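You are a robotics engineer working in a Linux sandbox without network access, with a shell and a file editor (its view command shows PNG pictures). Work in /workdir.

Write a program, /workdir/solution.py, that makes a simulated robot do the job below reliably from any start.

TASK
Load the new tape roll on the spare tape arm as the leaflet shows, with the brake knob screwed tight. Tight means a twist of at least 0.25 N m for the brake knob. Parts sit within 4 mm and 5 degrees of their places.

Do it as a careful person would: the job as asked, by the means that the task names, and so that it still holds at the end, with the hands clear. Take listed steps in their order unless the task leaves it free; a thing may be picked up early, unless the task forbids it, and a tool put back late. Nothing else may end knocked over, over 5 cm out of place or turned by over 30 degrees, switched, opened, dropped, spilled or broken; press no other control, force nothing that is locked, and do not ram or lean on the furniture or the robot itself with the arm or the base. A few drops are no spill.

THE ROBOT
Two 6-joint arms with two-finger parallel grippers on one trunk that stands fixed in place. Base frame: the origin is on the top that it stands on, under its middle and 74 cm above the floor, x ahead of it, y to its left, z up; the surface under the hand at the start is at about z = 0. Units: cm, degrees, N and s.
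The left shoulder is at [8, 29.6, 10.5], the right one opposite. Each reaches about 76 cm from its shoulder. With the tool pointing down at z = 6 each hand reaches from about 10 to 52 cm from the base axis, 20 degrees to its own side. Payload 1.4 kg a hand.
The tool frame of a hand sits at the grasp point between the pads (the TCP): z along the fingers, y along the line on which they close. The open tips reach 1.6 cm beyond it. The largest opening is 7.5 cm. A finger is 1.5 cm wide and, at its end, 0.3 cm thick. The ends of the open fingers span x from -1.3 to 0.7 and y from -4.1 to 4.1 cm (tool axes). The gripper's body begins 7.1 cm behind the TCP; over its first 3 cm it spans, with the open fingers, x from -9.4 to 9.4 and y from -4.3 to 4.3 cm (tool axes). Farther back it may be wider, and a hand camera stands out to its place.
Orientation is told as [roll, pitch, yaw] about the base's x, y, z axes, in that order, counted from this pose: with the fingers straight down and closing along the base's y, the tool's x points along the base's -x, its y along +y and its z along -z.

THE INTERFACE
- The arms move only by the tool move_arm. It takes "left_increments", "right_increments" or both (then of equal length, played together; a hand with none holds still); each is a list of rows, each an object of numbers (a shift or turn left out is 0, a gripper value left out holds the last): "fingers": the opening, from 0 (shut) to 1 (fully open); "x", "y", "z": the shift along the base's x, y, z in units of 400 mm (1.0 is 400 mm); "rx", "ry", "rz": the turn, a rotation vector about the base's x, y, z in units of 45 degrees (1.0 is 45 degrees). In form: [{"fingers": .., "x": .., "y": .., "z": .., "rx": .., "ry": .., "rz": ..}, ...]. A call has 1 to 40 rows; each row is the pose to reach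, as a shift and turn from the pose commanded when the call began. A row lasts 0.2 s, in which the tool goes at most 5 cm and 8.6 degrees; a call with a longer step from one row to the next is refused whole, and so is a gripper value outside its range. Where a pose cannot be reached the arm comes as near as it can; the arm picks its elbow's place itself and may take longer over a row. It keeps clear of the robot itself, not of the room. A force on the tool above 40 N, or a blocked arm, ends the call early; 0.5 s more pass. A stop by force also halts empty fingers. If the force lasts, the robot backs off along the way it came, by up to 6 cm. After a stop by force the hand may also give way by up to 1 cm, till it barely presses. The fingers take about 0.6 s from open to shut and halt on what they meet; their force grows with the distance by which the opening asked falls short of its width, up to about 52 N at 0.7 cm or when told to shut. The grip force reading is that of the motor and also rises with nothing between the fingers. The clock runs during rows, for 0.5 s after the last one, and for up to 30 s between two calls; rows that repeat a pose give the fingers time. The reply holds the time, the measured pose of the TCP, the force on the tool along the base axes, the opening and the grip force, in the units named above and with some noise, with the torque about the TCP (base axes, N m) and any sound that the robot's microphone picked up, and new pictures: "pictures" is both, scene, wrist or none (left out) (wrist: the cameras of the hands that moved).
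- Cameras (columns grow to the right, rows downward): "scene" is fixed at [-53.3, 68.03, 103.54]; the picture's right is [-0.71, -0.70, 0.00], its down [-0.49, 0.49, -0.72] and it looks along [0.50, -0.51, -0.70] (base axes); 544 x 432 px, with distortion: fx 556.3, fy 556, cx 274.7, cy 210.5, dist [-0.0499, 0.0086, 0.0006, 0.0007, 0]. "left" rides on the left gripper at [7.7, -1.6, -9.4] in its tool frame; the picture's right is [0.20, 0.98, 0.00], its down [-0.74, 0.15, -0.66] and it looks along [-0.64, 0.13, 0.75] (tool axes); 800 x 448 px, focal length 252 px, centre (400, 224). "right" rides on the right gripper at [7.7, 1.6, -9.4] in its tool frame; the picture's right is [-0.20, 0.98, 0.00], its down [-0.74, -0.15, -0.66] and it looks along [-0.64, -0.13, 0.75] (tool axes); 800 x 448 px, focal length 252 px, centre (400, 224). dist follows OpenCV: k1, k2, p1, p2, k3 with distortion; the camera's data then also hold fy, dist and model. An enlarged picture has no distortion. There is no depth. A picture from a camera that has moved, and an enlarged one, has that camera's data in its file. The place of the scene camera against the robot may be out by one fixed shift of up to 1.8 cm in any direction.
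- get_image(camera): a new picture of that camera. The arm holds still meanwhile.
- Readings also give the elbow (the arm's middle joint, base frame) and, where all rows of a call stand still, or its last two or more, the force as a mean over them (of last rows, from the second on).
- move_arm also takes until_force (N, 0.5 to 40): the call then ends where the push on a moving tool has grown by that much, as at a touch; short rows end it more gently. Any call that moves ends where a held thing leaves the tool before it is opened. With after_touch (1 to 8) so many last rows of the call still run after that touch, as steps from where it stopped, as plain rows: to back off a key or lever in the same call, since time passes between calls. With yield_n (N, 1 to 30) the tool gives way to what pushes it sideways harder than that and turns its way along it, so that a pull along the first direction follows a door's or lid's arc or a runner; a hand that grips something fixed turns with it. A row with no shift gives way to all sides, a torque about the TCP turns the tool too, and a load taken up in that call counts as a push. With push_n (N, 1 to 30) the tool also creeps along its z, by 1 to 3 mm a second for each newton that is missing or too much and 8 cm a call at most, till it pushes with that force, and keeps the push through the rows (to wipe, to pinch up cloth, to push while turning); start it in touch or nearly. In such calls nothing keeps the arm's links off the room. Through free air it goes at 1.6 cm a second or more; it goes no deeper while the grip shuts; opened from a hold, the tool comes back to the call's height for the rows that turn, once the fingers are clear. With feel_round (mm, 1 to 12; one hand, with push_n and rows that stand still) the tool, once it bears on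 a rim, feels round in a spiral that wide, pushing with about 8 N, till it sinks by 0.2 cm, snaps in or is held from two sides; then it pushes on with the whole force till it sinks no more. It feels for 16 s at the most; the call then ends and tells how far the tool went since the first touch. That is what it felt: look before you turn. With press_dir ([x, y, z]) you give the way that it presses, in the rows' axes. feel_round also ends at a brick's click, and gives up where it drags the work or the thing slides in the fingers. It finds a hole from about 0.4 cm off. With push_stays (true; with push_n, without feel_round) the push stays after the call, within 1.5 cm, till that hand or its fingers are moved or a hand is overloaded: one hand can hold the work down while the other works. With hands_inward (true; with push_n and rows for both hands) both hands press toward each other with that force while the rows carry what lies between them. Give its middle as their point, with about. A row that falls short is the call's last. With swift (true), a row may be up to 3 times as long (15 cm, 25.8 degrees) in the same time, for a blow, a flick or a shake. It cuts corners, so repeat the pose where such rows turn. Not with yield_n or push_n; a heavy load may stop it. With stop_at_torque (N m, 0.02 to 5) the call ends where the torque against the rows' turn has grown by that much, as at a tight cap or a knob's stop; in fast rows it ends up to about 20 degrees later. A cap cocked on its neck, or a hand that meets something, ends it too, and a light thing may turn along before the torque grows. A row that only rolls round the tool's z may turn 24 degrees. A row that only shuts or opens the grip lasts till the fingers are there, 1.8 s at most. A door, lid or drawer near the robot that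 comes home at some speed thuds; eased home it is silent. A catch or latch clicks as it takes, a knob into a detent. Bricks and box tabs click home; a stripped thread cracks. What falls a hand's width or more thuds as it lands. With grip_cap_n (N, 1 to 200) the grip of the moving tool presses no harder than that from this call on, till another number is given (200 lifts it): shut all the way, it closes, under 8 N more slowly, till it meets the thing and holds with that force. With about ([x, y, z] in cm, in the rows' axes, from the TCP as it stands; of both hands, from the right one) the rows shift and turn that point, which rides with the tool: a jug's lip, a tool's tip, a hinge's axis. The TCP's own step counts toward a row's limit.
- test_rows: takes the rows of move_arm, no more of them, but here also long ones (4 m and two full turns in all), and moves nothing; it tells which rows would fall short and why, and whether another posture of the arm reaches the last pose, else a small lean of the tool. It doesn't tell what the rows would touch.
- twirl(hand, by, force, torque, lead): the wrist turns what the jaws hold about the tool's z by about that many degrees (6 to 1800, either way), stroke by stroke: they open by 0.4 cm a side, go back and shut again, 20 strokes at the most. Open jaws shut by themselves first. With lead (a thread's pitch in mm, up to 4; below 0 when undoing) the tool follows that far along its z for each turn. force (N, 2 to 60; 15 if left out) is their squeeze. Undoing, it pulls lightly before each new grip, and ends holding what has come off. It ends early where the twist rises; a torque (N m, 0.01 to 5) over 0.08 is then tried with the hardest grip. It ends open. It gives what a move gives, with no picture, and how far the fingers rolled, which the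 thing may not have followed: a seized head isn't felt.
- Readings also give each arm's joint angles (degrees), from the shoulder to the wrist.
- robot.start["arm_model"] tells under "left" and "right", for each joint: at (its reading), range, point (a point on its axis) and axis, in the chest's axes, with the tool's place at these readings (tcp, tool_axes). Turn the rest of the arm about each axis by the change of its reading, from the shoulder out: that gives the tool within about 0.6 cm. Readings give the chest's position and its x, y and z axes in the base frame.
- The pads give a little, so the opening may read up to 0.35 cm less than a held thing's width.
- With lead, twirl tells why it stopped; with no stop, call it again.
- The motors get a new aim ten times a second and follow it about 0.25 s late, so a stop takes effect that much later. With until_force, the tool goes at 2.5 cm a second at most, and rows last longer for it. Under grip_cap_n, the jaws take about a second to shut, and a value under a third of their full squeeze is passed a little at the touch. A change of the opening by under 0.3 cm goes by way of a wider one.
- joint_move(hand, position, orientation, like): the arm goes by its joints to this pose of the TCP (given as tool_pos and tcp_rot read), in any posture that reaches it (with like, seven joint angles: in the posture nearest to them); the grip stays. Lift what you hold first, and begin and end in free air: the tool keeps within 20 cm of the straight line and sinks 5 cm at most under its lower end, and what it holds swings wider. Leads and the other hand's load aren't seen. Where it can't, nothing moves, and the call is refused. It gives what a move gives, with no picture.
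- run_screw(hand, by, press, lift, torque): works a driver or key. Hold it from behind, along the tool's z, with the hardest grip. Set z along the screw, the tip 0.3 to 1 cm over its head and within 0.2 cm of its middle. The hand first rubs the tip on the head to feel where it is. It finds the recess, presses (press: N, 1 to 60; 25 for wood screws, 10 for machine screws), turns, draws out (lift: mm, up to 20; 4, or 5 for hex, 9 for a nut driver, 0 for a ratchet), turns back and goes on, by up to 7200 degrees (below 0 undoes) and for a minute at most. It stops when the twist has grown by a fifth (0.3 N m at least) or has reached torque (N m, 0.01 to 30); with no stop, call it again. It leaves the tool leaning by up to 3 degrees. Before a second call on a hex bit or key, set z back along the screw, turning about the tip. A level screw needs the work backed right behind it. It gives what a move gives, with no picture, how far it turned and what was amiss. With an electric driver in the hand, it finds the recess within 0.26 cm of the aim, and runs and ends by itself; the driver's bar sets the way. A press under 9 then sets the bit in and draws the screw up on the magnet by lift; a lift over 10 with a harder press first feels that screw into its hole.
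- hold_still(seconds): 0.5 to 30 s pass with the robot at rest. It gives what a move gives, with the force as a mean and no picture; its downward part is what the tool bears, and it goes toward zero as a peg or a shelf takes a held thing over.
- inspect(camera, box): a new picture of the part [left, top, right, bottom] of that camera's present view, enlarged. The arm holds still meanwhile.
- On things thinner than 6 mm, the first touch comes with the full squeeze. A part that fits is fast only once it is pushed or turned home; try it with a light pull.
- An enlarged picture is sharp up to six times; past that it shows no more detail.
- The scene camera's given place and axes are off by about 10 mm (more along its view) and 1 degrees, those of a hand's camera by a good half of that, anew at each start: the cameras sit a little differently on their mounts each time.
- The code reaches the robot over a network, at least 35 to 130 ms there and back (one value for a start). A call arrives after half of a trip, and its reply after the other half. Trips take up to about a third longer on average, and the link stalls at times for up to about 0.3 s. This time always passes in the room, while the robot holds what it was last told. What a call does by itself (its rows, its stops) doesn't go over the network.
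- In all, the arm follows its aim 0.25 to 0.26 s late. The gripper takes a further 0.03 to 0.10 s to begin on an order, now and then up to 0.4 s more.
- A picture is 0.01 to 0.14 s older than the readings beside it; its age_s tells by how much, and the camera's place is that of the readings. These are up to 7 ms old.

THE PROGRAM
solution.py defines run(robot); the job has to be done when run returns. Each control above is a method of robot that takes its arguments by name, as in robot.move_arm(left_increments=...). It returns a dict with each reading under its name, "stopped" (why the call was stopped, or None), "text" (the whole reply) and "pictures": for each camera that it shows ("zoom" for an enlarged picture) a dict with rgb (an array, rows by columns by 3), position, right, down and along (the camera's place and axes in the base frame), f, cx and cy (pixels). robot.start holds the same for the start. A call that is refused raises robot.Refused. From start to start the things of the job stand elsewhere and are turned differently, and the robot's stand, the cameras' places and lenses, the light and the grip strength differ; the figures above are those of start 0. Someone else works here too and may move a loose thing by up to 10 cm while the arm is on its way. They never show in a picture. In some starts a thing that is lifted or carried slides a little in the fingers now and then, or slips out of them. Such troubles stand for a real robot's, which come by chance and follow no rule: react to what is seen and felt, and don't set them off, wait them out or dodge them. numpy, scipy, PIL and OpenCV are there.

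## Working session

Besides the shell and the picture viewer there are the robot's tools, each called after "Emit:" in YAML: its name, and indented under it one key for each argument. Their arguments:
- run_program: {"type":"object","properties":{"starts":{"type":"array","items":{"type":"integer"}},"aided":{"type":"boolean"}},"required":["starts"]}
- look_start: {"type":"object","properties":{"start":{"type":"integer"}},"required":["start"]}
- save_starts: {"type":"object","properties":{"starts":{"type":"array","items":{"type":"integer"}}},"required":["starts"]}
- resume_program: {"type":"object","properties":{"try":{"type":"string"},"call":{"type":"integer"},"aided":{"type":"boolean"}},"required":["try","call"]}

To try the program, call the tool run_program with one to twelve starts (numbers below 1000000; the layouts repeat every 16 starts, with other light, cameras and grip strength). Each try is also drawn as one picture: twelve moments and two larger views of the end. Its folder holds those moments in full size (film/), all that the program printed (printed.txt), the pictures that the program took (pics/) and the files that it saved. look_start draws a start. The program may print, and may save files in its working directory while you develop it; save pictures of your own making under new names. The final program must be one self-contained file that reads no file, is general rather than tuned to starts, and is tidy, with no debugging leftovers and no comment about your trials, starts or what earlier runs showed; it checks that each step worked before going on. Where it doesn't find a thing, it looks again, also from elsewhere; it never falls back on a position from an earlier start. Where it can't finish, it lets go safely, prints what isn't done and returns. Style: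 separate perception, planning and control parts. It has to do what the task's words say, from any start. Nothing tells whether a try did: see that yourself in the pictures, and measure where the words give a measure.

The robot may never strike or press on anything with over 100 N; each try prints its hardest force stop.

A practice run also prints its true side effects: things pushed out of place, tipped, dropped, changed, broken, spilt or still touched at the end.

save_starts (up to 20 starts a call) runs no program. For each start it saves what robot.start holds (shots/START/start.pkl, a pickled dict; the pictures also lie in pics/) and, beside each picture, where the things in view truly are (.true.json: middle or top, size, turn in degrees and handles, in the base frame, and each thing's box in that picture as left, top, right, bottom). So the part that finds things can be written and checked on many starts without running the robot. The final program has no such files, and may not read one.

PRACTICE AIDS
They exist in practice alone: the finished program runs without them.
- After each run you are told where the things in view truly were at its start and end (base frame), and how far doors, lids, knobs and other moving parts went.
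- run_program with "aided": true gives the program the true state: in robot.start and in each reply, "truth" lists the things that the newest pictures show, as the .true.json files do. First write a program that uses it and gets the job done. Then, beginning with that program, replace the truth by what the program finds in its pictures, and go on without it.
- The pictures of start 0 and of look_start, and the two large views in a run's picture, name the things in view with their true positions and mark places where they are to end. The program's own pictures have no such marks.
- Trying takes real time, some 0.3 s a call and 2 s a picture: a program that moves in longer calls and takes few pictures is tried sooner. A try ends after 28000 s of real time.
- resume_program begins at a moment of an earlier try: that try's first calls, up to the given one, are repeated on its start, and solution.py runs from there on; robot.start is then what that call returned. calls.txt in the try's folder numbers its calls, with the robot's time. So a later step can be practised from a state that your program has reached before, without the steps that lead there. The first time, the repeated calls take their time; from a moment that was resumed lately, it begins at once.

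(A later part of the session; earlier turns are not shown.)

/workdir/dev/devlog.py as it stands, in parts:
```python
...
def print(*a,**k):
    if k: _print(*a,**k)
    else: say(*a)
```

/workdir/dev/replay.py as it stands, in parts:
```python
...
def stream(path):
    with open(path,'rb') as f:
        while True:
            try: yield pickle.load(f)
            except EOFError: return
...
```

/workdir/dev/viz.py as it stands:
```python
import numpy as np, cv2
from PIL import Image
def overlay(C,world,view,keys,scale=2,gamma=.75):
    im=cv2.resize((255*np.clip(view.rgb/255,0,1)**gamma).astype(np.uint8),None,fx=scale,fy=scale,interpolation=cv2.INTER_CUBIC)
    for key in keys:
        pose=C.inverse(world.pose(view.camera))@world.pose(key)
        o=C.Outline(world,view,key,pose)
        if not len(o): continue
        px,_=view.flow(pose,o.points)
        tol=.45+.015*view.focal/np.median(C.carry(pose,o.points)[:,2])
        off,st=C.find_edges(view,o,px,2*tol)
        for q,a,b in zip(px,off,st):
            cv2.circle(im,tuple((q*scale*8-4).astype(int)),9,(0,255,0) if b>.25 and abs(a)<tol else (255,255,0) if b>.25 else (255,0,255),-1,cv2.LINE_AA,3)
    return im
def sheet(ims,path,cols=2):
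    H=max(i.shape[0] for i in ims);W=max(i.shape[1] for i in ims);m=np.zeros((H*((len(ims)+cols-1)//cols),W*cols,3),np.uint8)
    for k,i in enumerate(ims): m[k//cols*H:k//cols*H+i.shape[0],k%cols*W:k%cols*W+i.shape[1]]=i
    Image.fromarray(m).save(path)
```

```bash
cd /workdir; for s in 8; do echo == $s; grep -v "x1.0" runs/014_start$s/detail.txt | cut -c1-210 | sed -n 7,110p; done
```

```text
== 8
[22 41s] > fit  hub
[22 41s] > take  <hub left t20 s1 a-46>
[22 41s] > reach_for  <hub left t20 s1 a-46>
[26 74s]       left x2.1 hub True n102 q0.97 [-0.09  0.    0.13] [-0.08  0.09 -1.16]
[30 82s]       left x1.9 hub True n100 q0.90 [-0.11 -0.06  0.2 ] [-0.08  0.01  0.4 ]
[31 84s] < reach_for  hub@None [ 3.4  13.09  3.32] lean 0.1 | truth [29.5, 8.0, 3.3] 0
[33 87s]     slide z 8.64 lag [-0.25  0.26 -1.06] [0.99 1.05 0.07] F [0.6, -0.1, -2.4] M [-0.07, -0.06, -0.06] gap 2.51
[34 89s] X take the hub slipped out of the fingers
[34 89s] X fit the hub slipped out of the fingers
[34 89s] ** Setback: the hub slipped out of the fingers.
[34 89s] > recover 
[35 90s] ! ['stopped in row 1 (left hand): the held thing left the tool; the commanded pose is now the measured one']
[35 90s] ** While clearing the hands: the left arm stopped: stopped in row 1 (left hand): the held thing left the tool; the commanded pose is now the measured one.
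[40 101s] < recover  
[40 101s] > fit  hub
[40 101s] > search  hub
[45 112s] < search  hub@None [ 2.83 14.44  3.31] lean 0.0 | truth [28.8, 9.4, 3.3] 0
[45 112s] > take  <hub left t20 s1 a-45>
[45 112s] > reach_for  <hub left t20 s1 a-45>
[49 121s]       left x2.5 hub True n53 q0.98 [-0.07 -0.01  0.13] [-0.05 -0.    7.48]
[49 121s] X reach_for something has been moved
[49 121s] X take something has been moved
[49 121s] X fit something has been moved
[49 121s] ** Setback: something has been moved.
[49 121s] > recover 
[54 136s] < recover  
[54 136s] > fit  hub
[54 136s] > take  <hub right t20 s1 a69>
[54 136s] > reach_for  <hub right t20 s1 a69>
[58 145s]       right x2.2 hub True n105 q0.97 [ 0.03 -0.11  0.14] [-0.15  0.05  1.9 ]
[62 153s]       right x1.9 hub True n107 q0.90 [-0.11 -0.12  0.18] [0.05 0.08 0.48]
[63 155s] < reach_for  hub@None [-3.13 18.15  3.32] lean 0.1 | truth [23.0, 13.1, 3.3] 0
[65 159s] X take the hub slipped out of the fingers
[65 159s] X fit the hub slipped out of the fingers
[65 159s] ** Setback: the hub slipped out of the fingers.
[65 159s] > recover 
[66 159s] ! ['stopped in row 1 (right hand): the held thing left the tool; the commanded pose is now the measured one']
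[66 159s] ** While clearing the hands: the left arm stopped: stopped in row 1 (right hand): the held thing left the tool; the commanded pose is now the measured one.
[72 173s] < recover  
[72 173s] > fit  hub
[72 173s] > search  hub
[77 184s] < search  hub@None [-3.05 17.9   3.31] lean 0.0 | truth [22.9, 12.9, 3.3] 0
[77 184s] > take  <hub right t20 s1 a69>
[77 184s] > reach_for  <hub right t20 s1 a69>
[81 193s]       right x2.2 hub True n105 q0.97 [ 0.   -0.05  0.08] [-0.04  0.03 -0.03]
[85 201s]       right x1.9 hub True n108 q0.92 [-0.02 -0.1   0.08] [0.03 0.07 0.39]
[86 203s] < reach_for  hub@None [-3.14 17.88  3.32] lean 0.0 | truth [22.9, 12.9, 3.3] 0
[88 206s] X take the hub slipped out of the fingers
[88 206s] X fit the hub slipped out of the fingers
[88 206s] ** Setback: the hub slipped out of the fingers.
[88 206s] > recover 
[89 207s] ! ['stopped in row 3 (right hand): the held thing left the tool; the commanded pose is now the measured one']
[89 207s] ** While clearing the hands: the left arm stopped: stopped in row 3 (right hand): the held thing left the tool; the commanded pose is now the measured one.
[95 221s] < recover  
[95 221s] ** Not done: hub
```

```bash
cd /workdir && grep -v "x1.0" runs/014_start11/detail.txt | cut -c1-210 | sed -n 14,75p; grep -B22 -A8 "cannot reach there\." runs/014_start11/detail.txt | cut -c1-200;  grep -B8 -A14 "\*\* Setback" runs/014_start13/detail.txt | grep -v x1.0| cut -c1-200
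```

```text
[34 84s] X take the hub slipped out of the fingers
[34 84s] X fit the hub slipped out of the fingers
[34 84s] ** Setback: the hub slipped out of the fingers.
[34 84s] > recover 
[35 84s] ! ['stopped in row 1 (right hand): the held thing left the tool; the commanded pose is now the measured one']
[35 84s] ** While clearing the hands: the left arm stopped: stopped in row 1 (right hand): the held thing left the tool; the commanded pose is now the measured one.
[40 94s] < recover  
[40 94s] > fit  hub
[40 94s] > search  hub
[43 102s] < search  hub@None [ -3.22 -14.4    3.29] lean 0.0 | truth [17.7, -34.3, 3.3] 0
[43 102s] > set_aside  hub
[43 102s] > take  <hub right t10 s1 a25>
[43 102s] > reach_for  <hub right t10 s1 a25>
[47 112s]       right x2.0 hub True n88 q0.99 [-0.03  0.01  0.06] [ 0.04 -0.    0.04]
[51 120s]       right x1.7 hub True n83 q0.97 [0.   0.06 0.03] [0.16 0.01 0.48]
[52 121s] < reach_for  hub@None [ -3.23 -14.29   3.3 ] lean 0.0 | truth [17.7, -34.3, 3.3] 0
[54 125s]     slide z 9.38 lag [-0.09  0.04 -0.35] [0.17 0.21 0.07] F [-0.8, 1.0, -2.0] M [-0.01, -0.06, 0.0] gap 2.47
[55 126s]     slide z 12.57 lag [-0.02  0.04 -0.41] [ 0.03  0.35 -0.03] F [0.6, 1.8, -3.4] M [0.0, -0.03, -0.04] gap 2.47
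[56 129s] > study_load  right
[57 129s]       right x1.6 hub True n66 q0.98 [-0.    0.02  0.04] [0.11 0.09 0.69]
[57 129s] < study_load  hub@right [ -4.01 -14.52   9.41] lean 0.6 | truth [17.0, -34.6, 9.4] 0
[57 129s] < take  hub@right [ -4.01 -14.52   9.41] lean 0.6 | truth [17.0, -34.6, 9.4] 0
[57 129s] > put_down  <hub right t10 s1 a-58> [ 23. -39.   0.]
[60 137s] > study_load  right
[61 137s]       right x1.6 hub True n81 q0.98 [-0.01  0.    0.01] [-0.01 -0.02  0.02]
[61 137s] < study_load  hub@right [  2.86 -19.56  11.08] lean 0.2 | truth [23.8, -39.6, 11.0] 0
[62 140s]     slide z 8.09 lag [-0.07 -0.01  0.36] [-0.18  0.12  0.1 ] F [1.0, -0.3, 0.1] M [0.0, 0.05, -0.01] gap 2.46
[62 140s] > lower  <hub right t10 s1 a-58> [ 23. -39.   0.]
[63 142s]     slide z 7.80 lag [-0.01 -0.04  0.4 ] [-0.32 -0.13  0.13] F [-1.4, 0.0, 0.9] M [0.06, 0.09, 0.02] gap 2.45
[64 143s]     slide z 7.48 lag [ 0.02 -0.05  0.78] [-0.35 -0.28  0.15] F [1.9, -1.1, 6.2] M [0.16, 0.27, 0.03] gap 2.45
[65 144s]     slide z 7.39 lag [ 0.08 -0.09  1.39] [-0.55 -0.53  0.17] F [2.5, -1.6, 12.4] M [-0.1, 0.44, -0.05] gap 2.46
[67 152s]     slide z 7.37 lag [ 0.09 -0.12  1.37] [-0.83 -1.55  0.1 ] F [-2.8, 2.3, 9.5] M [-0.26, 0.19, -0.04] gap 2.46
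[69 159s]     slide z 7.32 lag [ 0.28 -0.21  1.33] [-0.81 -1.78  0.14] F [-0.5, 0.5, 7.8] M [-0.19, -0.03, 0.05] gap 2.46
[69 159s] < lower  hub@right [  3.27 -19.82   3.9 ] lean 2.0 | truth [24.1, -39.8, 3.3] 0
[69 159s] X put_down the hub did not come down on the table
[69 159s] X set_aside the hub did not come down on the table
[69 159s] X fit the hub did not come down on the table
[69 159s] ** Setback: the hub did not come down on the table.
[69 159s] > recover 
[71 161s] > put_away  right
[71 161s] > put_down  <hub right t10 s-1 a-58> [ 23. -39.   0.]
[74 166s] > study_load  right
[75 166s]       right x1.6 hub True n85 q0.96 [-0.2  -0.14 -0.57] [-1.18  1.57 -0.01]
[75 166s] < study_load  hub@right [  2.75 -19.41  10.57] lean 2.1 | truth [23.7, -39.5, 10.5] 2
[76 169s]     slide z 8.44 lag [-0.07  0.08  0.19] [0.51 0.4  0.14] F [-0.9, -0.4, 0.4] M [0.05, 0.01, 0.05] gap 2.46
[76 169s] > lower  <hub right t10 s-1 a-58> [ 23. -39.   0.]
[77 170s]     slide z 8.05 lag [-0.08  0.04  0.31] [0.44 0.24 0.03] F [2.2, 0.5, 0.4] M [0.04, 0.07, 0.03] gap 2.46
[78 172s]     slide z 7.43 lag [-0.01  0.03  0.39] [ 0.24 -0.01  0.04] F [0.6, 0.1, 0.4] M [0.04, 0.07, 0.01] gap 2.46
[79 173s]     slide z 7.34 lag [ 0.01 -0.    1.01] [ 0.24 -0.01  0.04] F [1.4, 0.4, 7.7] M [-0.25, 0.06, 0.02] gap 2.46
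[79 173s] < lower  hub@right [  2.89 -19.55   3.4 ] lean 0.2 | truth [23.8, -39.5, 3.3] 0
[79 173s] > let_go  <hub right t10 s-1 a-58> 
[82 178s] < let_go  hub@None [  2.89 -19.51   3.44] lean 0.2 | truth [23.8, -39.5, 3.3] 0
[83 178s]       right x2.0 hub True n100 q0.95 [-0.04  0.02  0.12] [-0.07 -0.17 -1.17]
[83 178s] < put_down  hub@None [  2.88 -19.44   3.3 ] lean 0.0 | truth [23.8, -39.5, 3.3] 0
[83 178s] < put_away  hub@None [  2.88 -19.44   3.3 ] lean 0.0 | truth [23.8, -39.5, 3.3] 0
[84 183s] < recover  
[84 183s] > fit  hub
[84 183s] > take  <hub right t20 s1 a-72>
[84 183s] > reach_for  <hub right t20 s1 a-72>
[88 189s]       right x1.9 hub True n101 q0.93 [0.   0.   0.01] [-0.06 -0.02  1.27]
[92 198s]       right x1.6 hub True n105 q0.94 [-0.    0.02  0.04] [-0.06 -0.03  0.65]
[93 201s] < reach_for  hub@None [  2.87 -19.54   3.3 ] lean 0.0 | truth [23.8, -39.5, 3.3] 0
[300 538s] < study_load  knob@left [-0.04 -0.17 14.51] lean 0.6 | truth [20.9, -20.2, 14.5] 1
[301 541s]     slide z 14.46 lag [-0.08  0.08 -0.66] [ 0.81  0.34 -0.29] F [1.2, -4.9, 3.1] M [0.07, 0.0, -0.05] gap 4.52
[303 543s]       left x2.1 arm True n41 q0.79 [0.06 0.02 0.03] [-0.08  0.03  0.04]
[303 543s]       left x2.1 roll True n80 q0.99 [ 0.01  0.01 -0.02] [ 0.03 -0.19  0.02]
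[303 543s]       left x2.1 disc True n86 q0.92 [0.02 0.03 0.03] [0.07 0.12 0.  ]
[304 543s]       right x2.6 arm True n32 q0.98 [-0.02  0.07 -0.01] [-0.02  0.02  0.07]
[304 543s]       right x2.6 roll True n84 q0.92 [-0.04 -0.01 -0.02] [ 0.05 -0.05  0.01]
[304 543s]       right x2.6 disc True n54 q0.87 [ 0.12  0.05 -0.05] [-0.02 -0.11 -0.01]
[304 543s] > study_load  left right
[305 543s]       left x3.5 knob True n108 q0.84 [-0.    0.02  0.01] [ 0.25  0.   -0.05]
[306 543s]       right x4.2 knob True n83 q0.87 [0.01 0.01 0.  ] [-0.11 -0.08  0.04]
[306 543s] < study_load  knob@left [ 0.06  0.04 13.47] lean 0.2 | truth [21.0, -20.0, 13.5] 0
[306 543s] < line_up  knob@left [ 0.06  0.04 13.47] lean 0.2 | truth [21.0, -20.0, 13.5] 0
[306 543s] > lower  <knob left t30 s1 a-57> [ 20.06 -19.36  11.05]
[307 546s]     slide z 13.53 lag [ 0.01 -0.04 -0.38] [0.56 0.09 0.04] F [1.7, -5.5, 1.4] M [0.02, 0.02, 0.01] gap 4.52
[308 548s]     slide z 13.44 lag [-0.03 -0.02  0.24] [-0.06 -0.08  0.07] F [1.4, -10.5, 5.0] M [0.5, -0.1, 0.02] gap 4.53
[309 549s]     slide z 13.36 lag [-0.01 -0.01  0.86] [-0.62 -0.33  0.03] F [2.2, -6.3, 4.3] M [0.34, 0.0, 0.03] gap 4.53
[309 549s] < lower  knob@left [ 0.01  0.01 12.25] lean 0.8 | truth [21.0, -20.0, 12.2] 0
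[310 552s] > let_go  <knob left t30 s1 a-95> arm
[312 555s] X let_go the left arm cannot reach there
[312 555s] X mount the left arm cannot reach there
[312 555s] X fit the left arm cannot reach there
[312 555s] ** Setback: the left arm cannot reach there.
[312 555s] > recover 
[319 575s] < recover  
[319 575s] > tighten 
[319 575s] > reach_for  <knob right t15 s1 a34>
[322 584s]       right x1.0 roll True n81 q0.95 [-0.07 -0.02 -0.06] [ 0.   -0.    0.07]
[322 584s]       right x1.0 disc True n60 q0.82 [ 0.01  0.02 -0.02] [-0.05  0.07  0.04]
[322 584s]       right x1.0 arm True n55 q0.87 [-0.03 -0.    0.06] [ 0.13 -0.01 -0.17]
[322 584s]       right x1.0 knob True n154 q0.84 [-0.05 -0.06  0.01] [ 0.41  0.34 -2.26]
[26 73s]       left x2.0 hub True n105 q0.96 [-0.09  0.05  0.12] [-0.04 -0.01 -9.29]
[30 81s]       left x1.7 hub True n106 q0.88 [-0.2  -0.05  0.2 ] [-0.02 -0.08  0.34]
[31 83s] < reach_for  hub@None [ -7.22 -11.08   3.32] lean 0.1 | truth [23.9, -21.1, 3.3] 0
[33 86s]     slide z 9.41 lag [-0.15  0.2  -0.27] [ 0.35  0.52 -0.14] F [-1.2, 6.1, -3.4] M [-0.09, -0.04, -0.02] gap 2.41
[34 88s] ! ['stopped in row 6 (left hand): the held thing left the tool; the commanded pose is now the measured one']
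[34 88s] X take the hub slipped out of the fingers
[34 88s] X fit the hub slipped out of the fingers
[34 88s] ** Setback: the hub slipped out of the fingers.
[34 88s] > recover 
[39 100s] < recover  
[39 100s] > fit  hub
[39 100s] > search  hub
[42 108s] < search  hub@None [ -7.21 -10.56   3.31] lean 0.0 | truth [23.8, -20.4, 3.3] 0
[42 108s] > take  <hub left t30 s1 a-71>
[42 108s] > reach_for  <hub left t30 s1 a-71>
--
[136 300s]       right x2.7 disc True n100 q0.95 [-0.01  0.    0.02] [0.01 0.03 0.  ]
[140 307s]       right x2.4 disc True n80 q0.95 [-0.07  0.02  0.04] [-0.08  0.02 -0.01]
[141 309s] < reach_for  disc@None [ -1.89 -28.73   1.01] lean 0.2 | truth [29.1, -38.6, 1.0] 0
[143 312s]     slide z 4.56 lag [-0.34  0.23 -0.7 ] [ 0.45  1.11 -0.13] F [0.4, 0.6, -2.6] M [0.0, -0.08, -0.02] gap 4.09
[144 314s]     slide z 8.06 lag [-0.28  0.18 -0.6 ] [0.41 1.14 0.3 ] F [-0.5, -1.6, -2.3] M [-0.01, -0.04, 0.04] gap 4.09
[145 316s] ! ['stopped in row 7 (right hand): the held thing left the tool; the commanded pose is now the measured one']
[145 316s] X take the keeper disc slipped out of the fingers
[145 316s] X fit the keeper disc slipped out of the fingers
[145 316s] ** Setback: the keeper disc slipped out of the fingers.
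[145 316s] > recover 
[150 325s] < recover  
[150 325s] > fit  disc
[150 325s] > search  disc
[153 333s] < search  disc@None [ -2.66 -27.43   1.01] lean 0.0 | truth [28.3, -37.2, 1.0] 0
[153 333s] > take  <disc right t20 s1 a-49>
[153 333s] > reach_for  <disc right t20 s1 a-49>
[157 340s]       right x2.7 disc True n100 q0.94 [0.   0.01 0.01] [-0.05  0.18  0.02]
```

```bash
cd /workdir && export OMP_NUM_THREADS=1 && cat > dev/raw.py <<'E'
import sys;sys.path.insert(0,'/workdir/dev')
from replay import stream
L=list(stream(f'/workdir/runs/{sys.argv[1]}/log.pkl'));h=sys.argv[2]
for n in range(int(sys.argv[3]),int(sys.argv[4])+1):
    c,k,r=L[n]
    if h+'_tool_pos' in r: print(n,c,len(k.get(h+'_increments',[])),r['time_s'],r[h+'_tool_pos'],'gap',r[h+'_finger_gap'],'grip',r[h+'_grip_force'],'F',r[h+'_wrist_force'],r['stopped'],[l for l in r['text'].split('\n') if 'heard' in l])
    else: print(n,c,k)
E
python dev/raw.py 014_start8 left 31 36; python dev/raw.py 014_start8 right 63 67;  python dev/raw.py 014_start8 right 86 90; python dev/raw.py 014_start11 right 31 36; python dev/raw.py 014_start13 left 31 35;python dev/raw.py 014_start13 right 141 146; for s in 4 5 6 7 9 10 12 14 15; do python dev/raw.py 014_start$s left 1 120 | grep -o "gap 2\.[0-9]* grip [0-9.]*" | head -2;  python dev/raw.py 014_start$s right 1 120 | grep -o "gap 2\.[0-9]* grip [0-9.]*" | head -2; done
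```

```text
31 move_arm 3 83.8 [29.1, 6.78, 7.79] gap 5.19 grip 0.0 F [-0.5, -0.5, 1.7] None []
32 move_arm 5 85.5 [29.06, 6.76, 7.73] gap 2.51 grip 54.2 F [-1.6, 1.2, 0.6] None []
33 move_arm 6 87.3 [28.91, 7.1, 9.59] gap 2.51 grip 53.7 F [0.6, -0.1, -2.4] None []
34 move_arm 6 89.1 [28.0, 8.15, 13.0] gap 0.01 grip 28.0 F [0.8, -1.8, -0.1] None []
35 move_arm 3 89.9 [27.97, 8.12, 12.95] gap 0.01 grip 28.3 F [-0.4, -0.5, 0.0] stopped in row 1 (left hand): the held thing left the tool; the commanded pose is now the measured one []
36 move_arm 3 91.1 [27.97, 8.12, 12.95] gap 0.01 grip 28.3 F [-0.9, -0.5, 0.3] None []
63 move_arm 3 155.1 [22.5, 13.08, 7.67] gap 5.21 grip 0.1 F [1.2, 2.0, 1.4] None []
64 move_arm 5 156.9 [22.46, 13.1, 7.65] gap 2.48 grip 53.8 F [-1.0, -1.6, 1.7] None []
65 move_arm 6 158.7 [22.47, 12.97, 10.19] gap 0.0 grip 27.9 F [-2.5, -4.6, -1.8] None []
66 move_arm 0 159.4 [22.46, 12.99, 10.22] gap 0.0 grip 28.3 F [0.2, 0.0, -0.5] stopped in row 1 (right hand): the held thing left the tool; the commanded pose is now the measured one []
67 move_arm 0 160.6 [22.46, 12.99, 10.22] gap 0.0 grip 28.4 F [-0.2, -0.2, -0.5] None []
86 move_arm 3 202.7 [22.35, 12.89, 7.71] gap 5.18 grip 0.0 F [0.4, 1.1, 2.1] None []
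87 move_arm 5 204.6 [22.34, 12.81, 7.6] gap 2.46 grip 53.8 F [-0.2, 0.8, 2.3] None []
88 move_arm 6 206.4 [22.34, 12.76, 10.16] gap 0.02 grip 26.6 F [-0.9, -4.7, -1.8] None []
89 move_arm 0 207.4 [22.35, 12.76, 10.18] gap 0.02 grip 41.7 F [1.1, 0.8, 0.0] stopped in row 3 (right hand): the held thing left the tool; the commanded pose is now the measured one []
90 move_arm 0 208.6 [22.35, 12.76, 10.18] gap 0.02 grip 42.2 F [1.0, 0.5, -0.6] None []
31 move_arm 3 78.3 [17.89, -35.93, 6.9] gap 5.17 grip 0.1 F [0.5, 1.4, 2.6] None []
32 move_arm 5 80.1 [17.83, -35.89, 6.8] gap 2.52 grip 55.1 F [0.3, 0.5, 2.8] None []
33 move_arm 6 81.8 [17.86, -35.88, 9.43] gap 2.52 grip 54.9 F [-0.6, 0.9, -3.4] None []
34 move_arm 6 83.6 [17.56, -34.35, 12.77] gap 0.01 grip 42.4 F [-1.1, -2.0, -2.8] None []
35 move_arm 0 84.4 [17.56, -34.36, 12.77] gap 0.01 grip 41.9 F [-0.4, -0.5, -0.8] stopped in row 1 (right hand): the held thing left the tool; the commanded pose is now the measured one []
36 move_arm 0 85.6 [17.55, -34.36, 12.77] gap 0.01 grip 41.6 F [-0.6, 0.0, 0.5] None []
31 move_arm 3 82.6 [23.26, -21.16, 7.52] gap 5.21 grip 0.1 F [2.0, -5.7, 5.1] None []
32 move_arm 5 84.4 [23.16, -21.19, 7.49] gap 2.49 grip 49.8 F [0.4, 3.1, 0.1] None []
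33 move_arm 6 86.2 [23.07, -20.96, 10.0] gap 2.41 grip 50.4 F [-1.2, 6.1, -3.4] None []
34 move_arm 6 88.4 [22.65, -19.6, 12.45] gap 0.01 grip 38.5 F [-0.4, -0.1, -0.4] stopped in row 6 (left hand): the held thing left the tool; the commanded pose is now the measured one []
35 move_arm 3 89.5 [22.65, -19.59, 12.46] gap 0.01 grip 37.5 F [0.8, 0.3, 0.3] None []
141 move_arm 3 308.7 [28.99, -38.8, 2.93] gap 6.69 grip 0.2 F [-0.4, 0.6, 1.5] None []
142 move_arm 5 310.5 [28.93, -38.77, 2.84] gap 4.09 grip 50.5 F [0.7, 1.4, 3.3] None []
143 move_arm 6 312.2 [28.57, -38.6, 5.03] gap 4.09 grip 50.3 F [0.4, 0.6, -2.6] None []
144 move_arm 6 314.0 [27.68, -37.29, 8.52] gap 4.09 grip 49.9 F [-0.5, -1.6, -2.3] None []
145 move_arm 10 315.9 [27.83, -37.41, 9.04] gap 0.02 grip 24.4 F [0.6, -0.6, -0.9] stopped in row 7 (right hand): the held thing left the tool; the commanded pose is now the measured one []
146 move_arm 0 317.1 [27.85, -37.38, 9.04] gap 0.02 grip 24.5 F [-0.1, -0.4, -0.6] None []
gap 2.5 grip 56.8
gap 2.5 grip 56.9
gap 2.49 grip 56.8
gap 2.49 grip 57.2
gap 2.5 grip 49.7
gap 2.5 grip 49.9
gap 2.48 grip 52.3
gap 2.48 grip 52.1
gap 2.51 grip 54.0
gap 2.51 grip 53.6
gap 2.48 grip 56.9
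gap 2.48 grip 57.3
gap 2.47 grip 59.2
gap 2.47 grip 58.9
gap 2.47 grip 52.1
gap 2.47 grip 52.3
gap 2.48 grip 51.0
gap 2.48 grip 51.0
```

```bash
cd /workdir && for d in runs/013_* runs/014_*; do echo == $d; grep -h "x[0-9.]* \(hub\|roll\|disc\|knob\) \|> study_load\|< study_load" $d/detail.txt | awk '/> study_load/{f=1;next} /< study_load/{f=0;next} f' | python3 -c "
import sys,re
for l in sys.stdin:
    v=[list(map(float,x.split())) for x in re.findall(r'\[([-0-9. ]+)\]',l)]
    if max(map(abs,v[0]))>0.3 or max(map(abs,v[1][:2]))>2 or 'False' in l: print(l.rstrip())
"; done | cut -c1-150
```

```text
== runs/013_start0
[36 83s]       left x1.8 hub True n96 q0.95 [-0.1  -0.3  -0.36] [-1.04  0.55  2.08]
[95 187s]       left x1.5 roll True n197 q0.61 [-0.36 -0.2  -0.45] [-1.76  3.76  0.05]
[155 285s]       right x2.1 disc True n91 q0.81 [-0.07  0.17 -0.6 ] [0.86 0.72 0.  ]
[156 285s]       left x3.4 disc False n89 q0.10 [ 0.09 -0.08 -0.03] [-0.04  0.03  0.01]
== runs/013_start1
== runs/013_start2
[167 339s]       left x1.5 roll False n155 q0.53 [-0.01  0.   -0.01] [-0.02  0.09  0.  ]
[168 339s]       right x3.5 roll False n166 q0.30 [-0.19 -0.37 -0.04] [-0.43  0.03 -0.24]
[170 339s]       right x3.5 roll False n163 q0.27 [ 0.01 -0.06 -0.05] [-0.31  0.03  0.  ]
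[176 346s]       right x3.1 roll False n200 q0.40 [-0.05 -0.22 -0.11] [-0.2  -0.02 -0.21]
[182 350s]       right x3.1 roll False n200 q0.40 [-0.05 -0.19 -0.09] [-0.23  0.08 -0.16]
== runs/013_start3
[119 266s]       left x1.5 roll False n163 q0.55 [0.14 0.03 0.06] [-0.11  0.04  0.01]
[150 322s]       left x1.4 roll True n169 q0.57 [-0.08 -0.1  -0.49] [-0.65  0.55 -0.01]
== runs/014_start10
== runs/014_start11
[75 166s]       right x1.6 hub True n85 q0.96 [-0.2  -0.14 -0.57] [-1.18  1.57 -0.01]
[152 305s]       left x1.5 roll True n182 q0.86 [-0.34  0.14  0.01] [0.02 0.08 0.03]
[157 317s]       left x1.5 roll True n194 q0.86 [ 0.28 -0.04 -0.05] [-0.18 -2.89 -0.04]
[158 317s]       right x2.7 roll True n85 q0.84 [ 0.03  0.33 -0.58] [0.17 0.44 0.06]
[164 323s]       right x2.9 roll True n75 q0.80 [-0.12  0.17 -0.37] [-0.09  0.48  0.13]
[170 327s]       right x2.9 roll True n85 q0.81 [ 0.07  0.26 -0.4 ] [0.22 0.26 0.02]
[176 332s]       right x2.9 roll True n84 q0.80 [-0.02  0.15 -0.33] [0.14 0.28 0.03]
[202 372s]       right x2.9 roll True n79 q0.80 [-0.13  0.27 -0.57] [0.08 0.57 0.14]
[208 376s]       right x2.9 roll True n73 q0.84 [-0.04  0.27 -0.32] [-0.01  0.1   0.18]
== runs/014_start12
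== runs/014_start13
== runs/014_start14
[119 253s]       left x3.9 roll True n109 q0.92 [ 0.05 -0.32 -0.02] [-0.32  0.16 -0.14]
== runs/014_start15
== runs/014_start4
[36 94s]       right x3.7 knob True n86 q0.84 [ 0.08 -0.02 -0.52] [ 0.58  0.19 -0.62]
== runs/014_start5
== runs/014_start6
[132 270s]       right x2.1 disc True n92 q0.96 [ 0.1  -0.01 -0.65] [-0.59 -1.72 -0.  ]
== runs/014_start7
[154 326s]       right x1.4 roll True n166 q0.84 [-0.03 -0.17 -0.52] [-1.33 -0.33 -0.02]
== runs/014_start8
== runs/014_start9
```

```bash
cd /workdir && export OMP_NUM_THREADS=1 && sed -n '/> mount  <roll/,/< mount/p' runs/014_start11/detail.txt | cut -c1-190 | head -120; python dev/replay.py 014_start11 tmp/a.png 157 158 163 164 
```

```text
[152 305s] > mount  <roll left t30 s-1 a-102>
[156 317s]       right x1.0 roll True n81 q0.75 [ 0.04 -0.02 -0.12] [-0.93 -0.47  0.16]
[156 317s] > study_load  left right
[157 317s]       left x1.5 roll True n194 q0.86 [ 0.28 -0.04 -0.05] [-0.18 -2.89 -0.04]
[158 317s]       right x2.7 roll True n85 q0.84 [ 0.03  0.33 -0.58] [0.17 0.44 0.06]
[158 317s] < study_load  roll@left [ 0.28  1.23 13.97] lean 1.9 | truth [21.1, -18.8, 13.9] 2
[158 317s] > line_up  <roll left t30 s-1 a-102> 8.5
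[159 320s]     slide z 11.75 lag [ 0.05  0.08 -0.42] [1.17 0.41 0.35] F [2.1, -5.9, -3.6] M [0.18, 0.48, 0.01] gap 4.49
[162 323s] > study_load  left right
[163 323s]       left x1.5 roll True n183 q0.86 [0.   0.01 0.01] [ 0.05 -0.2   0.01]
[164 323s]       right x2.9 roll True n75 q0.80 [-0.12  0.17 -0.37] [-0.09  0.48  0.13]
[164 323s] < study_load  roll@left [0.   0.16 9.95] lean 1.0 | truth [20.9, -19.9, 10.0] 1
[165 325s]     slide z 11.73 lag [ 0.07  0.08 -0.43] [0.8  0.08 0.11] F [1.1, -1.8, -7.5] M [0.08, 0.37, 0.01] gap 4.49
[168 327s] > study_load  left right
[169 327s]       left x1.5 roll True n186 q0.85 [-0. -0. -0.] [ 0.01 -0.04  0.01]
[170 327s]       right x2.9 roll True n85 q0.81 [ 0.07  0.26 -0.4 ] [0.22 0.26 0.02]
[170 327s] < study_load  roll@left [ 0.08  0.12 10.66] lean 0.5 | truth [20.8, -19.9, 10.8] 1
[171 330s]     slide z 12.01 lag [ 0.08  0.03 -0.18] [ 0.43 -0.09 -0.05] F [1.1, -6.3, -4.7] M [0.12, 0.41, -0.03] gap 4.49
[174 332s] > study_load  left right
[175 332s]       left x1.5 roll True n186 q0.86 [-0.02 -0.01  0.02] [-0.05 -0.08  0.01]
[176 332s]       right x2.9 roll True n84 q0.80 [-0.02  0.15 -0.33] [0.14 0.28 0.03]
[176 332s] < study_load  roll@left [ 0.05  0.09 10.88] lean 0.3 | truth [20.8, -20.0, 11.2] 1
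[177 334s]     slide z 12.16 lag [ 0.04  0.05 -0.03] [-0.04 -0.28 -0.05] F [-0.2, -0.3, -7.6] M [0.11, 0.37, -0.07] gap 4.49
[180 337s] > study_load  left right
[181 337s]       left x1.5 roll True n188 q0.86 [-0.01 -0.    0.01] [-0.02 -0.05  0.01]
[182 337s]       right x2.8 roll True n80 q0.79 [-0.01  0.12 -0.23] [0.06 0.12 0.04]
[182 337s] < study_load  roll@left [-0.02  0.15 11.3 ] lean 0.4 | truth [20.7, -19.9, 11.6] 1
[182 337s] < line_up  roll@left [-0.02  0.15 11.3 ] lean 0.4 | truth [20.7, -19.9, 11.6] 1
[182 337s] > lower  <roll left t30 s-1 a-102> [ 20.09 -19.41   3.5 ]
[183 339s]     slide z 12.40 lag [-0.02 -0.05  0.49] [-0.44 -0.04  0.13] F [0.4, -4.3, -4.3] M [0.14, 0.47, 0.01] gap 4.49
[184 340s]     slide z 11.52 lag [-0.05 -0.07  0.3 ] [-0.19  0.07  0.11] F [1.3, -3.4, -4.7] M [0.23, 0.42, -0.02] gap 4.49
[185 342s]     slide z 10.73 lag [ 0.05 -0.16  0.23] [-0.35 -0.19  0.21] F [1.6, -5.0, -4.3] M [0.22, 0.42, 0.01] gap 4.49
[186 343s]     slide z 9.88 lag [ 0.06 -0.09  0.09] [-0.12 -0.17  0.34] F [0.3, -4.9, -4.9] M [0.23, 0.38, 0.02] gap 4.49
[187 345s]     slide z 9.00 lag [ 0.1  -0.02 -0.08] [ 0.12 -0.15  0.37] F [-1.0, -0.8, -6.6] M [0.11, 0.38, 0.04] gap 4.42
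[188 346s]     slide z 8.37 lag [ 0.03 -0.    0.01] [ 0.19 -0.08  0.3 ] F [0.4, -2.0, -5.1] M [0.16, 0.41, 0.01] gap 4.47
[189 347s]     slide z 7.69 lag [ 0.04 -0.02  0.03] [ 0.13 -0.17  0.33] F [1.1, -4.4, -4.9] M [0.23, 0.39, 0.04] gap 4.47
[190 349s]     slide z 7.48 lag [ 0.02 -0.06  0.52] [ 0.   -0.15  0.32] F [2.1, -5.8, -2.1] M [0.35, 0.33, 0.05] gap 4.47
[191 350s]     slide z 7.47 lag [ 0.02 -0.03  1.22] [-0.56 -0.3   0.34] F [2.4, -5.3, 1.1] M [0.46, 0.24, 0.06] gap 4.44
[193 357s]     slide z 7.48 lag [ 0.01 -0.02  1.24] [-1.03 -0.83  0.35] F [-0.7, 1.9, -3.8] M [0.22, 0.32, 0.03] gap 4.44
[195 364s]     slide z 7.46 lag [ 0.02 -0.09  1.22] [-0.48 -0.96  0.65] F [1.5, -4.7, -1.3] M [0.38, 0.22, 0.07] gap 4.44
[195 364s] < lower  roll@left [ 0.06 -0.02  6.33] lean 1.1 | truth [21.0, -20.1, 6.0] 2
[196 368s]     slide z 13.36 lag [ 0.02 -0.08  0.59] [-1.29 -0.51  0.49] F [-0.5, 2.8, -8.3] M [0.09, 0.34, 0.01] gap 4.44
[196 368s] > line_up  <roll left t30 s-1 a-102> 8.5
[197 369s]     slide z 13.21 lag [-0.01 -0.04  1.07] [-1.22 -0.45  0.53] F [0.5, -1.0, -4.7] M [0.2, 0.41, 0.03] gap 4.44
[200 372s] > study_load  left right
[201 372s]       left x1.5 roll True n189 q0.87 [ 0.18 -0.   -0.18] [ 0.25 -1.12  0.  ]
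[202 372s]       right x2.9 roll True n79 q0.80 [-0.13  0.27 -0.57] [0.08 0.57 0.14]
[202 372s] < study_load  roll@left [ 0.14 -0.08 10.74] lean 1.4 | truth [20.9, -20.2, 10.9] 2
[203 374s]     slide z 12.75 lag [ 0.   -0.09  0.3 ] [-0.7  -0.4   0.12] F [-3.0, 11.6, -11.4] M [0.0, 0.4, -0.03] gap 4.44
[206 376s] > study_load  left right
[207 376s]       left x1.5 roll True n187 q0.86 [ 0.02  0.   -0.01] [ 0.05 -0.06  0.01]
[208 376s]       right x2.9 roll True n73 q0.84 [-0.04  0.27 -0.32] [-0.01  0.1   0.18]
[208 376s] < study_load  roll@left [ 0.12 -0.09 10.86] lean 0.5 | truth [20.8, -20.2, 11.1] 1
[209 379s]     slide z 12.38 lag [ 0.12 -0.02 -0.05] [-0.09 -0.24  0.07] F [-1.0, 3.4, -7.7] M [0.09, 0.39, 0.0] gap 4.44
[212 381s] > study_load  left right
[213 381s]       left x1.5 roll True n185 q0.86 [0. 0. 0.] [ 0.02 -0.02  0.01]
[214 381s]       right x2.9 roll True n77 q0.80 [-0.    0.1  -0.25] [0.06 0.1  0.03]
[214 381s] < study_load  roll@left [ 0.07  0.07 10.79] lean 0.1 | truth [20.7, -20.1, 11.1] 0
[215 384s]     slide z 12.36 lag [ 0.01  0.   -0.08] [0.09 0.04 0.05] F [-1.4, 5.9, -9.8] M [0.09, 0.36, -0.03] gap 4.44
[218 386s] > study_load  left right
[219 386s]       left x1.5 roll True n186 q0.86 [-0.01 -0.    0.  ] [-0.02 -0.    0.02]
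[220 386s]       right x2.9 roll True n76 q0.81 [-0.04  0.08 -0.21] [-0.02  0.1   0.05]
[220 386s] < study_load  roll@left [ 0.06  0.03 10.88] lean 0.1 | truth [20.7, -20.1, 11.2] 0
[220 386s] < line_up  roll@left [ 0.06  0.03 10.88] lean 0.1 | truth [20.7, -20.1, 11.2] 0
[220 386s] > lower  <roll left t30 s-1 a-102> [ 20.09 -19.41   3.5 ]
[221 388s]     slide z 11.51 lag [-0.02  0.05 -0.24] [0.65 0.24 0.01] F [1.2, -4.3, -4.4] M [0.18, 0.41, 0.02] gap 4.44
[222 390s]     slide z 10.50 lag [ 0.07 -0.08 -0.54] [0.6  0.04 0.05] F [2.5, -5.2, -3.8] M [0.23, 0.43, 0.0] gap 4.44
[223 391s]     slide z 9.66 lag [ 0.03 -0.04 -0.67] [ 0.72  0.08 -0.03] F [0.6, -4.2, -6.3] M [0.15, 0.42, -0.01] gap 4.44
[224 393s]     slide z 9.03 lag [ 0.03 -0.02 -0.58] [0.85 0.04 0.05] F [2.2, -6.6, -4.4] M [0.24, 0.44, 0.0] gap 4.44
[225 394s]     slide z 8.22 lag [ 0.04  0.02 -0.69] [ 0.92  0.1  -0.02] F [0.3, -3.4, -6.2] M [0.18, 0.38, 0.06] gap 4.44
[226 395s]     slide z 7.52 lag [ 0.03 -0.12 -0.68] [ 0.54 -0.01 -0.06] F [1.7, -5.6, -4.9] M [0.19, 0.39, 0.0] gap 4.44
[227 397s]     slide z 7.42 lag [-0.03 -0.17 -0.07] [ 0.08 -0.11 -0.09] F [0.0, 0.0, -4.8] M [0.11, 0.36, -0.03] gap 4.44
[228 398s]     slide z 7.41 lag [ 0.01 -0.15  0.62] [-0.38 -0.2  -0.02] F [1.7, -5.8, -0.4] M [0.27, 0.36, 0.03] gap 4.44
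[229 400s]     slide z 7.38 lag [-0.02 -0.14  1.29] [-0.85 -0.37  0.  ] F [1.1, -4.9, 0.5] M [0.4, 0.28, 0.03] gap 4.44
[229 400s] < lower  roll@left [-0.01 -0.15  5.95] lean 1.1 | truth [20.9, -20.1, 5.9] 1
[229 400s] > let_go  <roll left t30 s-1 a-102> arm
[232 406s] < let_go  roll@arm [-0.03 -0.1   5.89] lean 0.9 | truth [21.0, -20.2, 5.9] 0
[232 406s] > measure_seat  roll 
[233 406s]       right x3.0 roll True n123 q0.83 [-0.11  0.14 -0.13] [-0.77  1.22  0.  ]
[234 406s]       left x2.0 roll True n216 q0.87 [ 0.06 -0.07  0.01] [ 0.14 -0.2  -0.08]
[234 406s] < measure_seat  roll@arm [ 0.08 -0.07  5.77] lean 0.7 | truth [21.0, -20.2, 5.9] 0
[234 406s] < mount  roll@arm [ 0.06 -0.05  5.88] lean 0.6 | truth [21.0, -20.2, 5.9] 0
```

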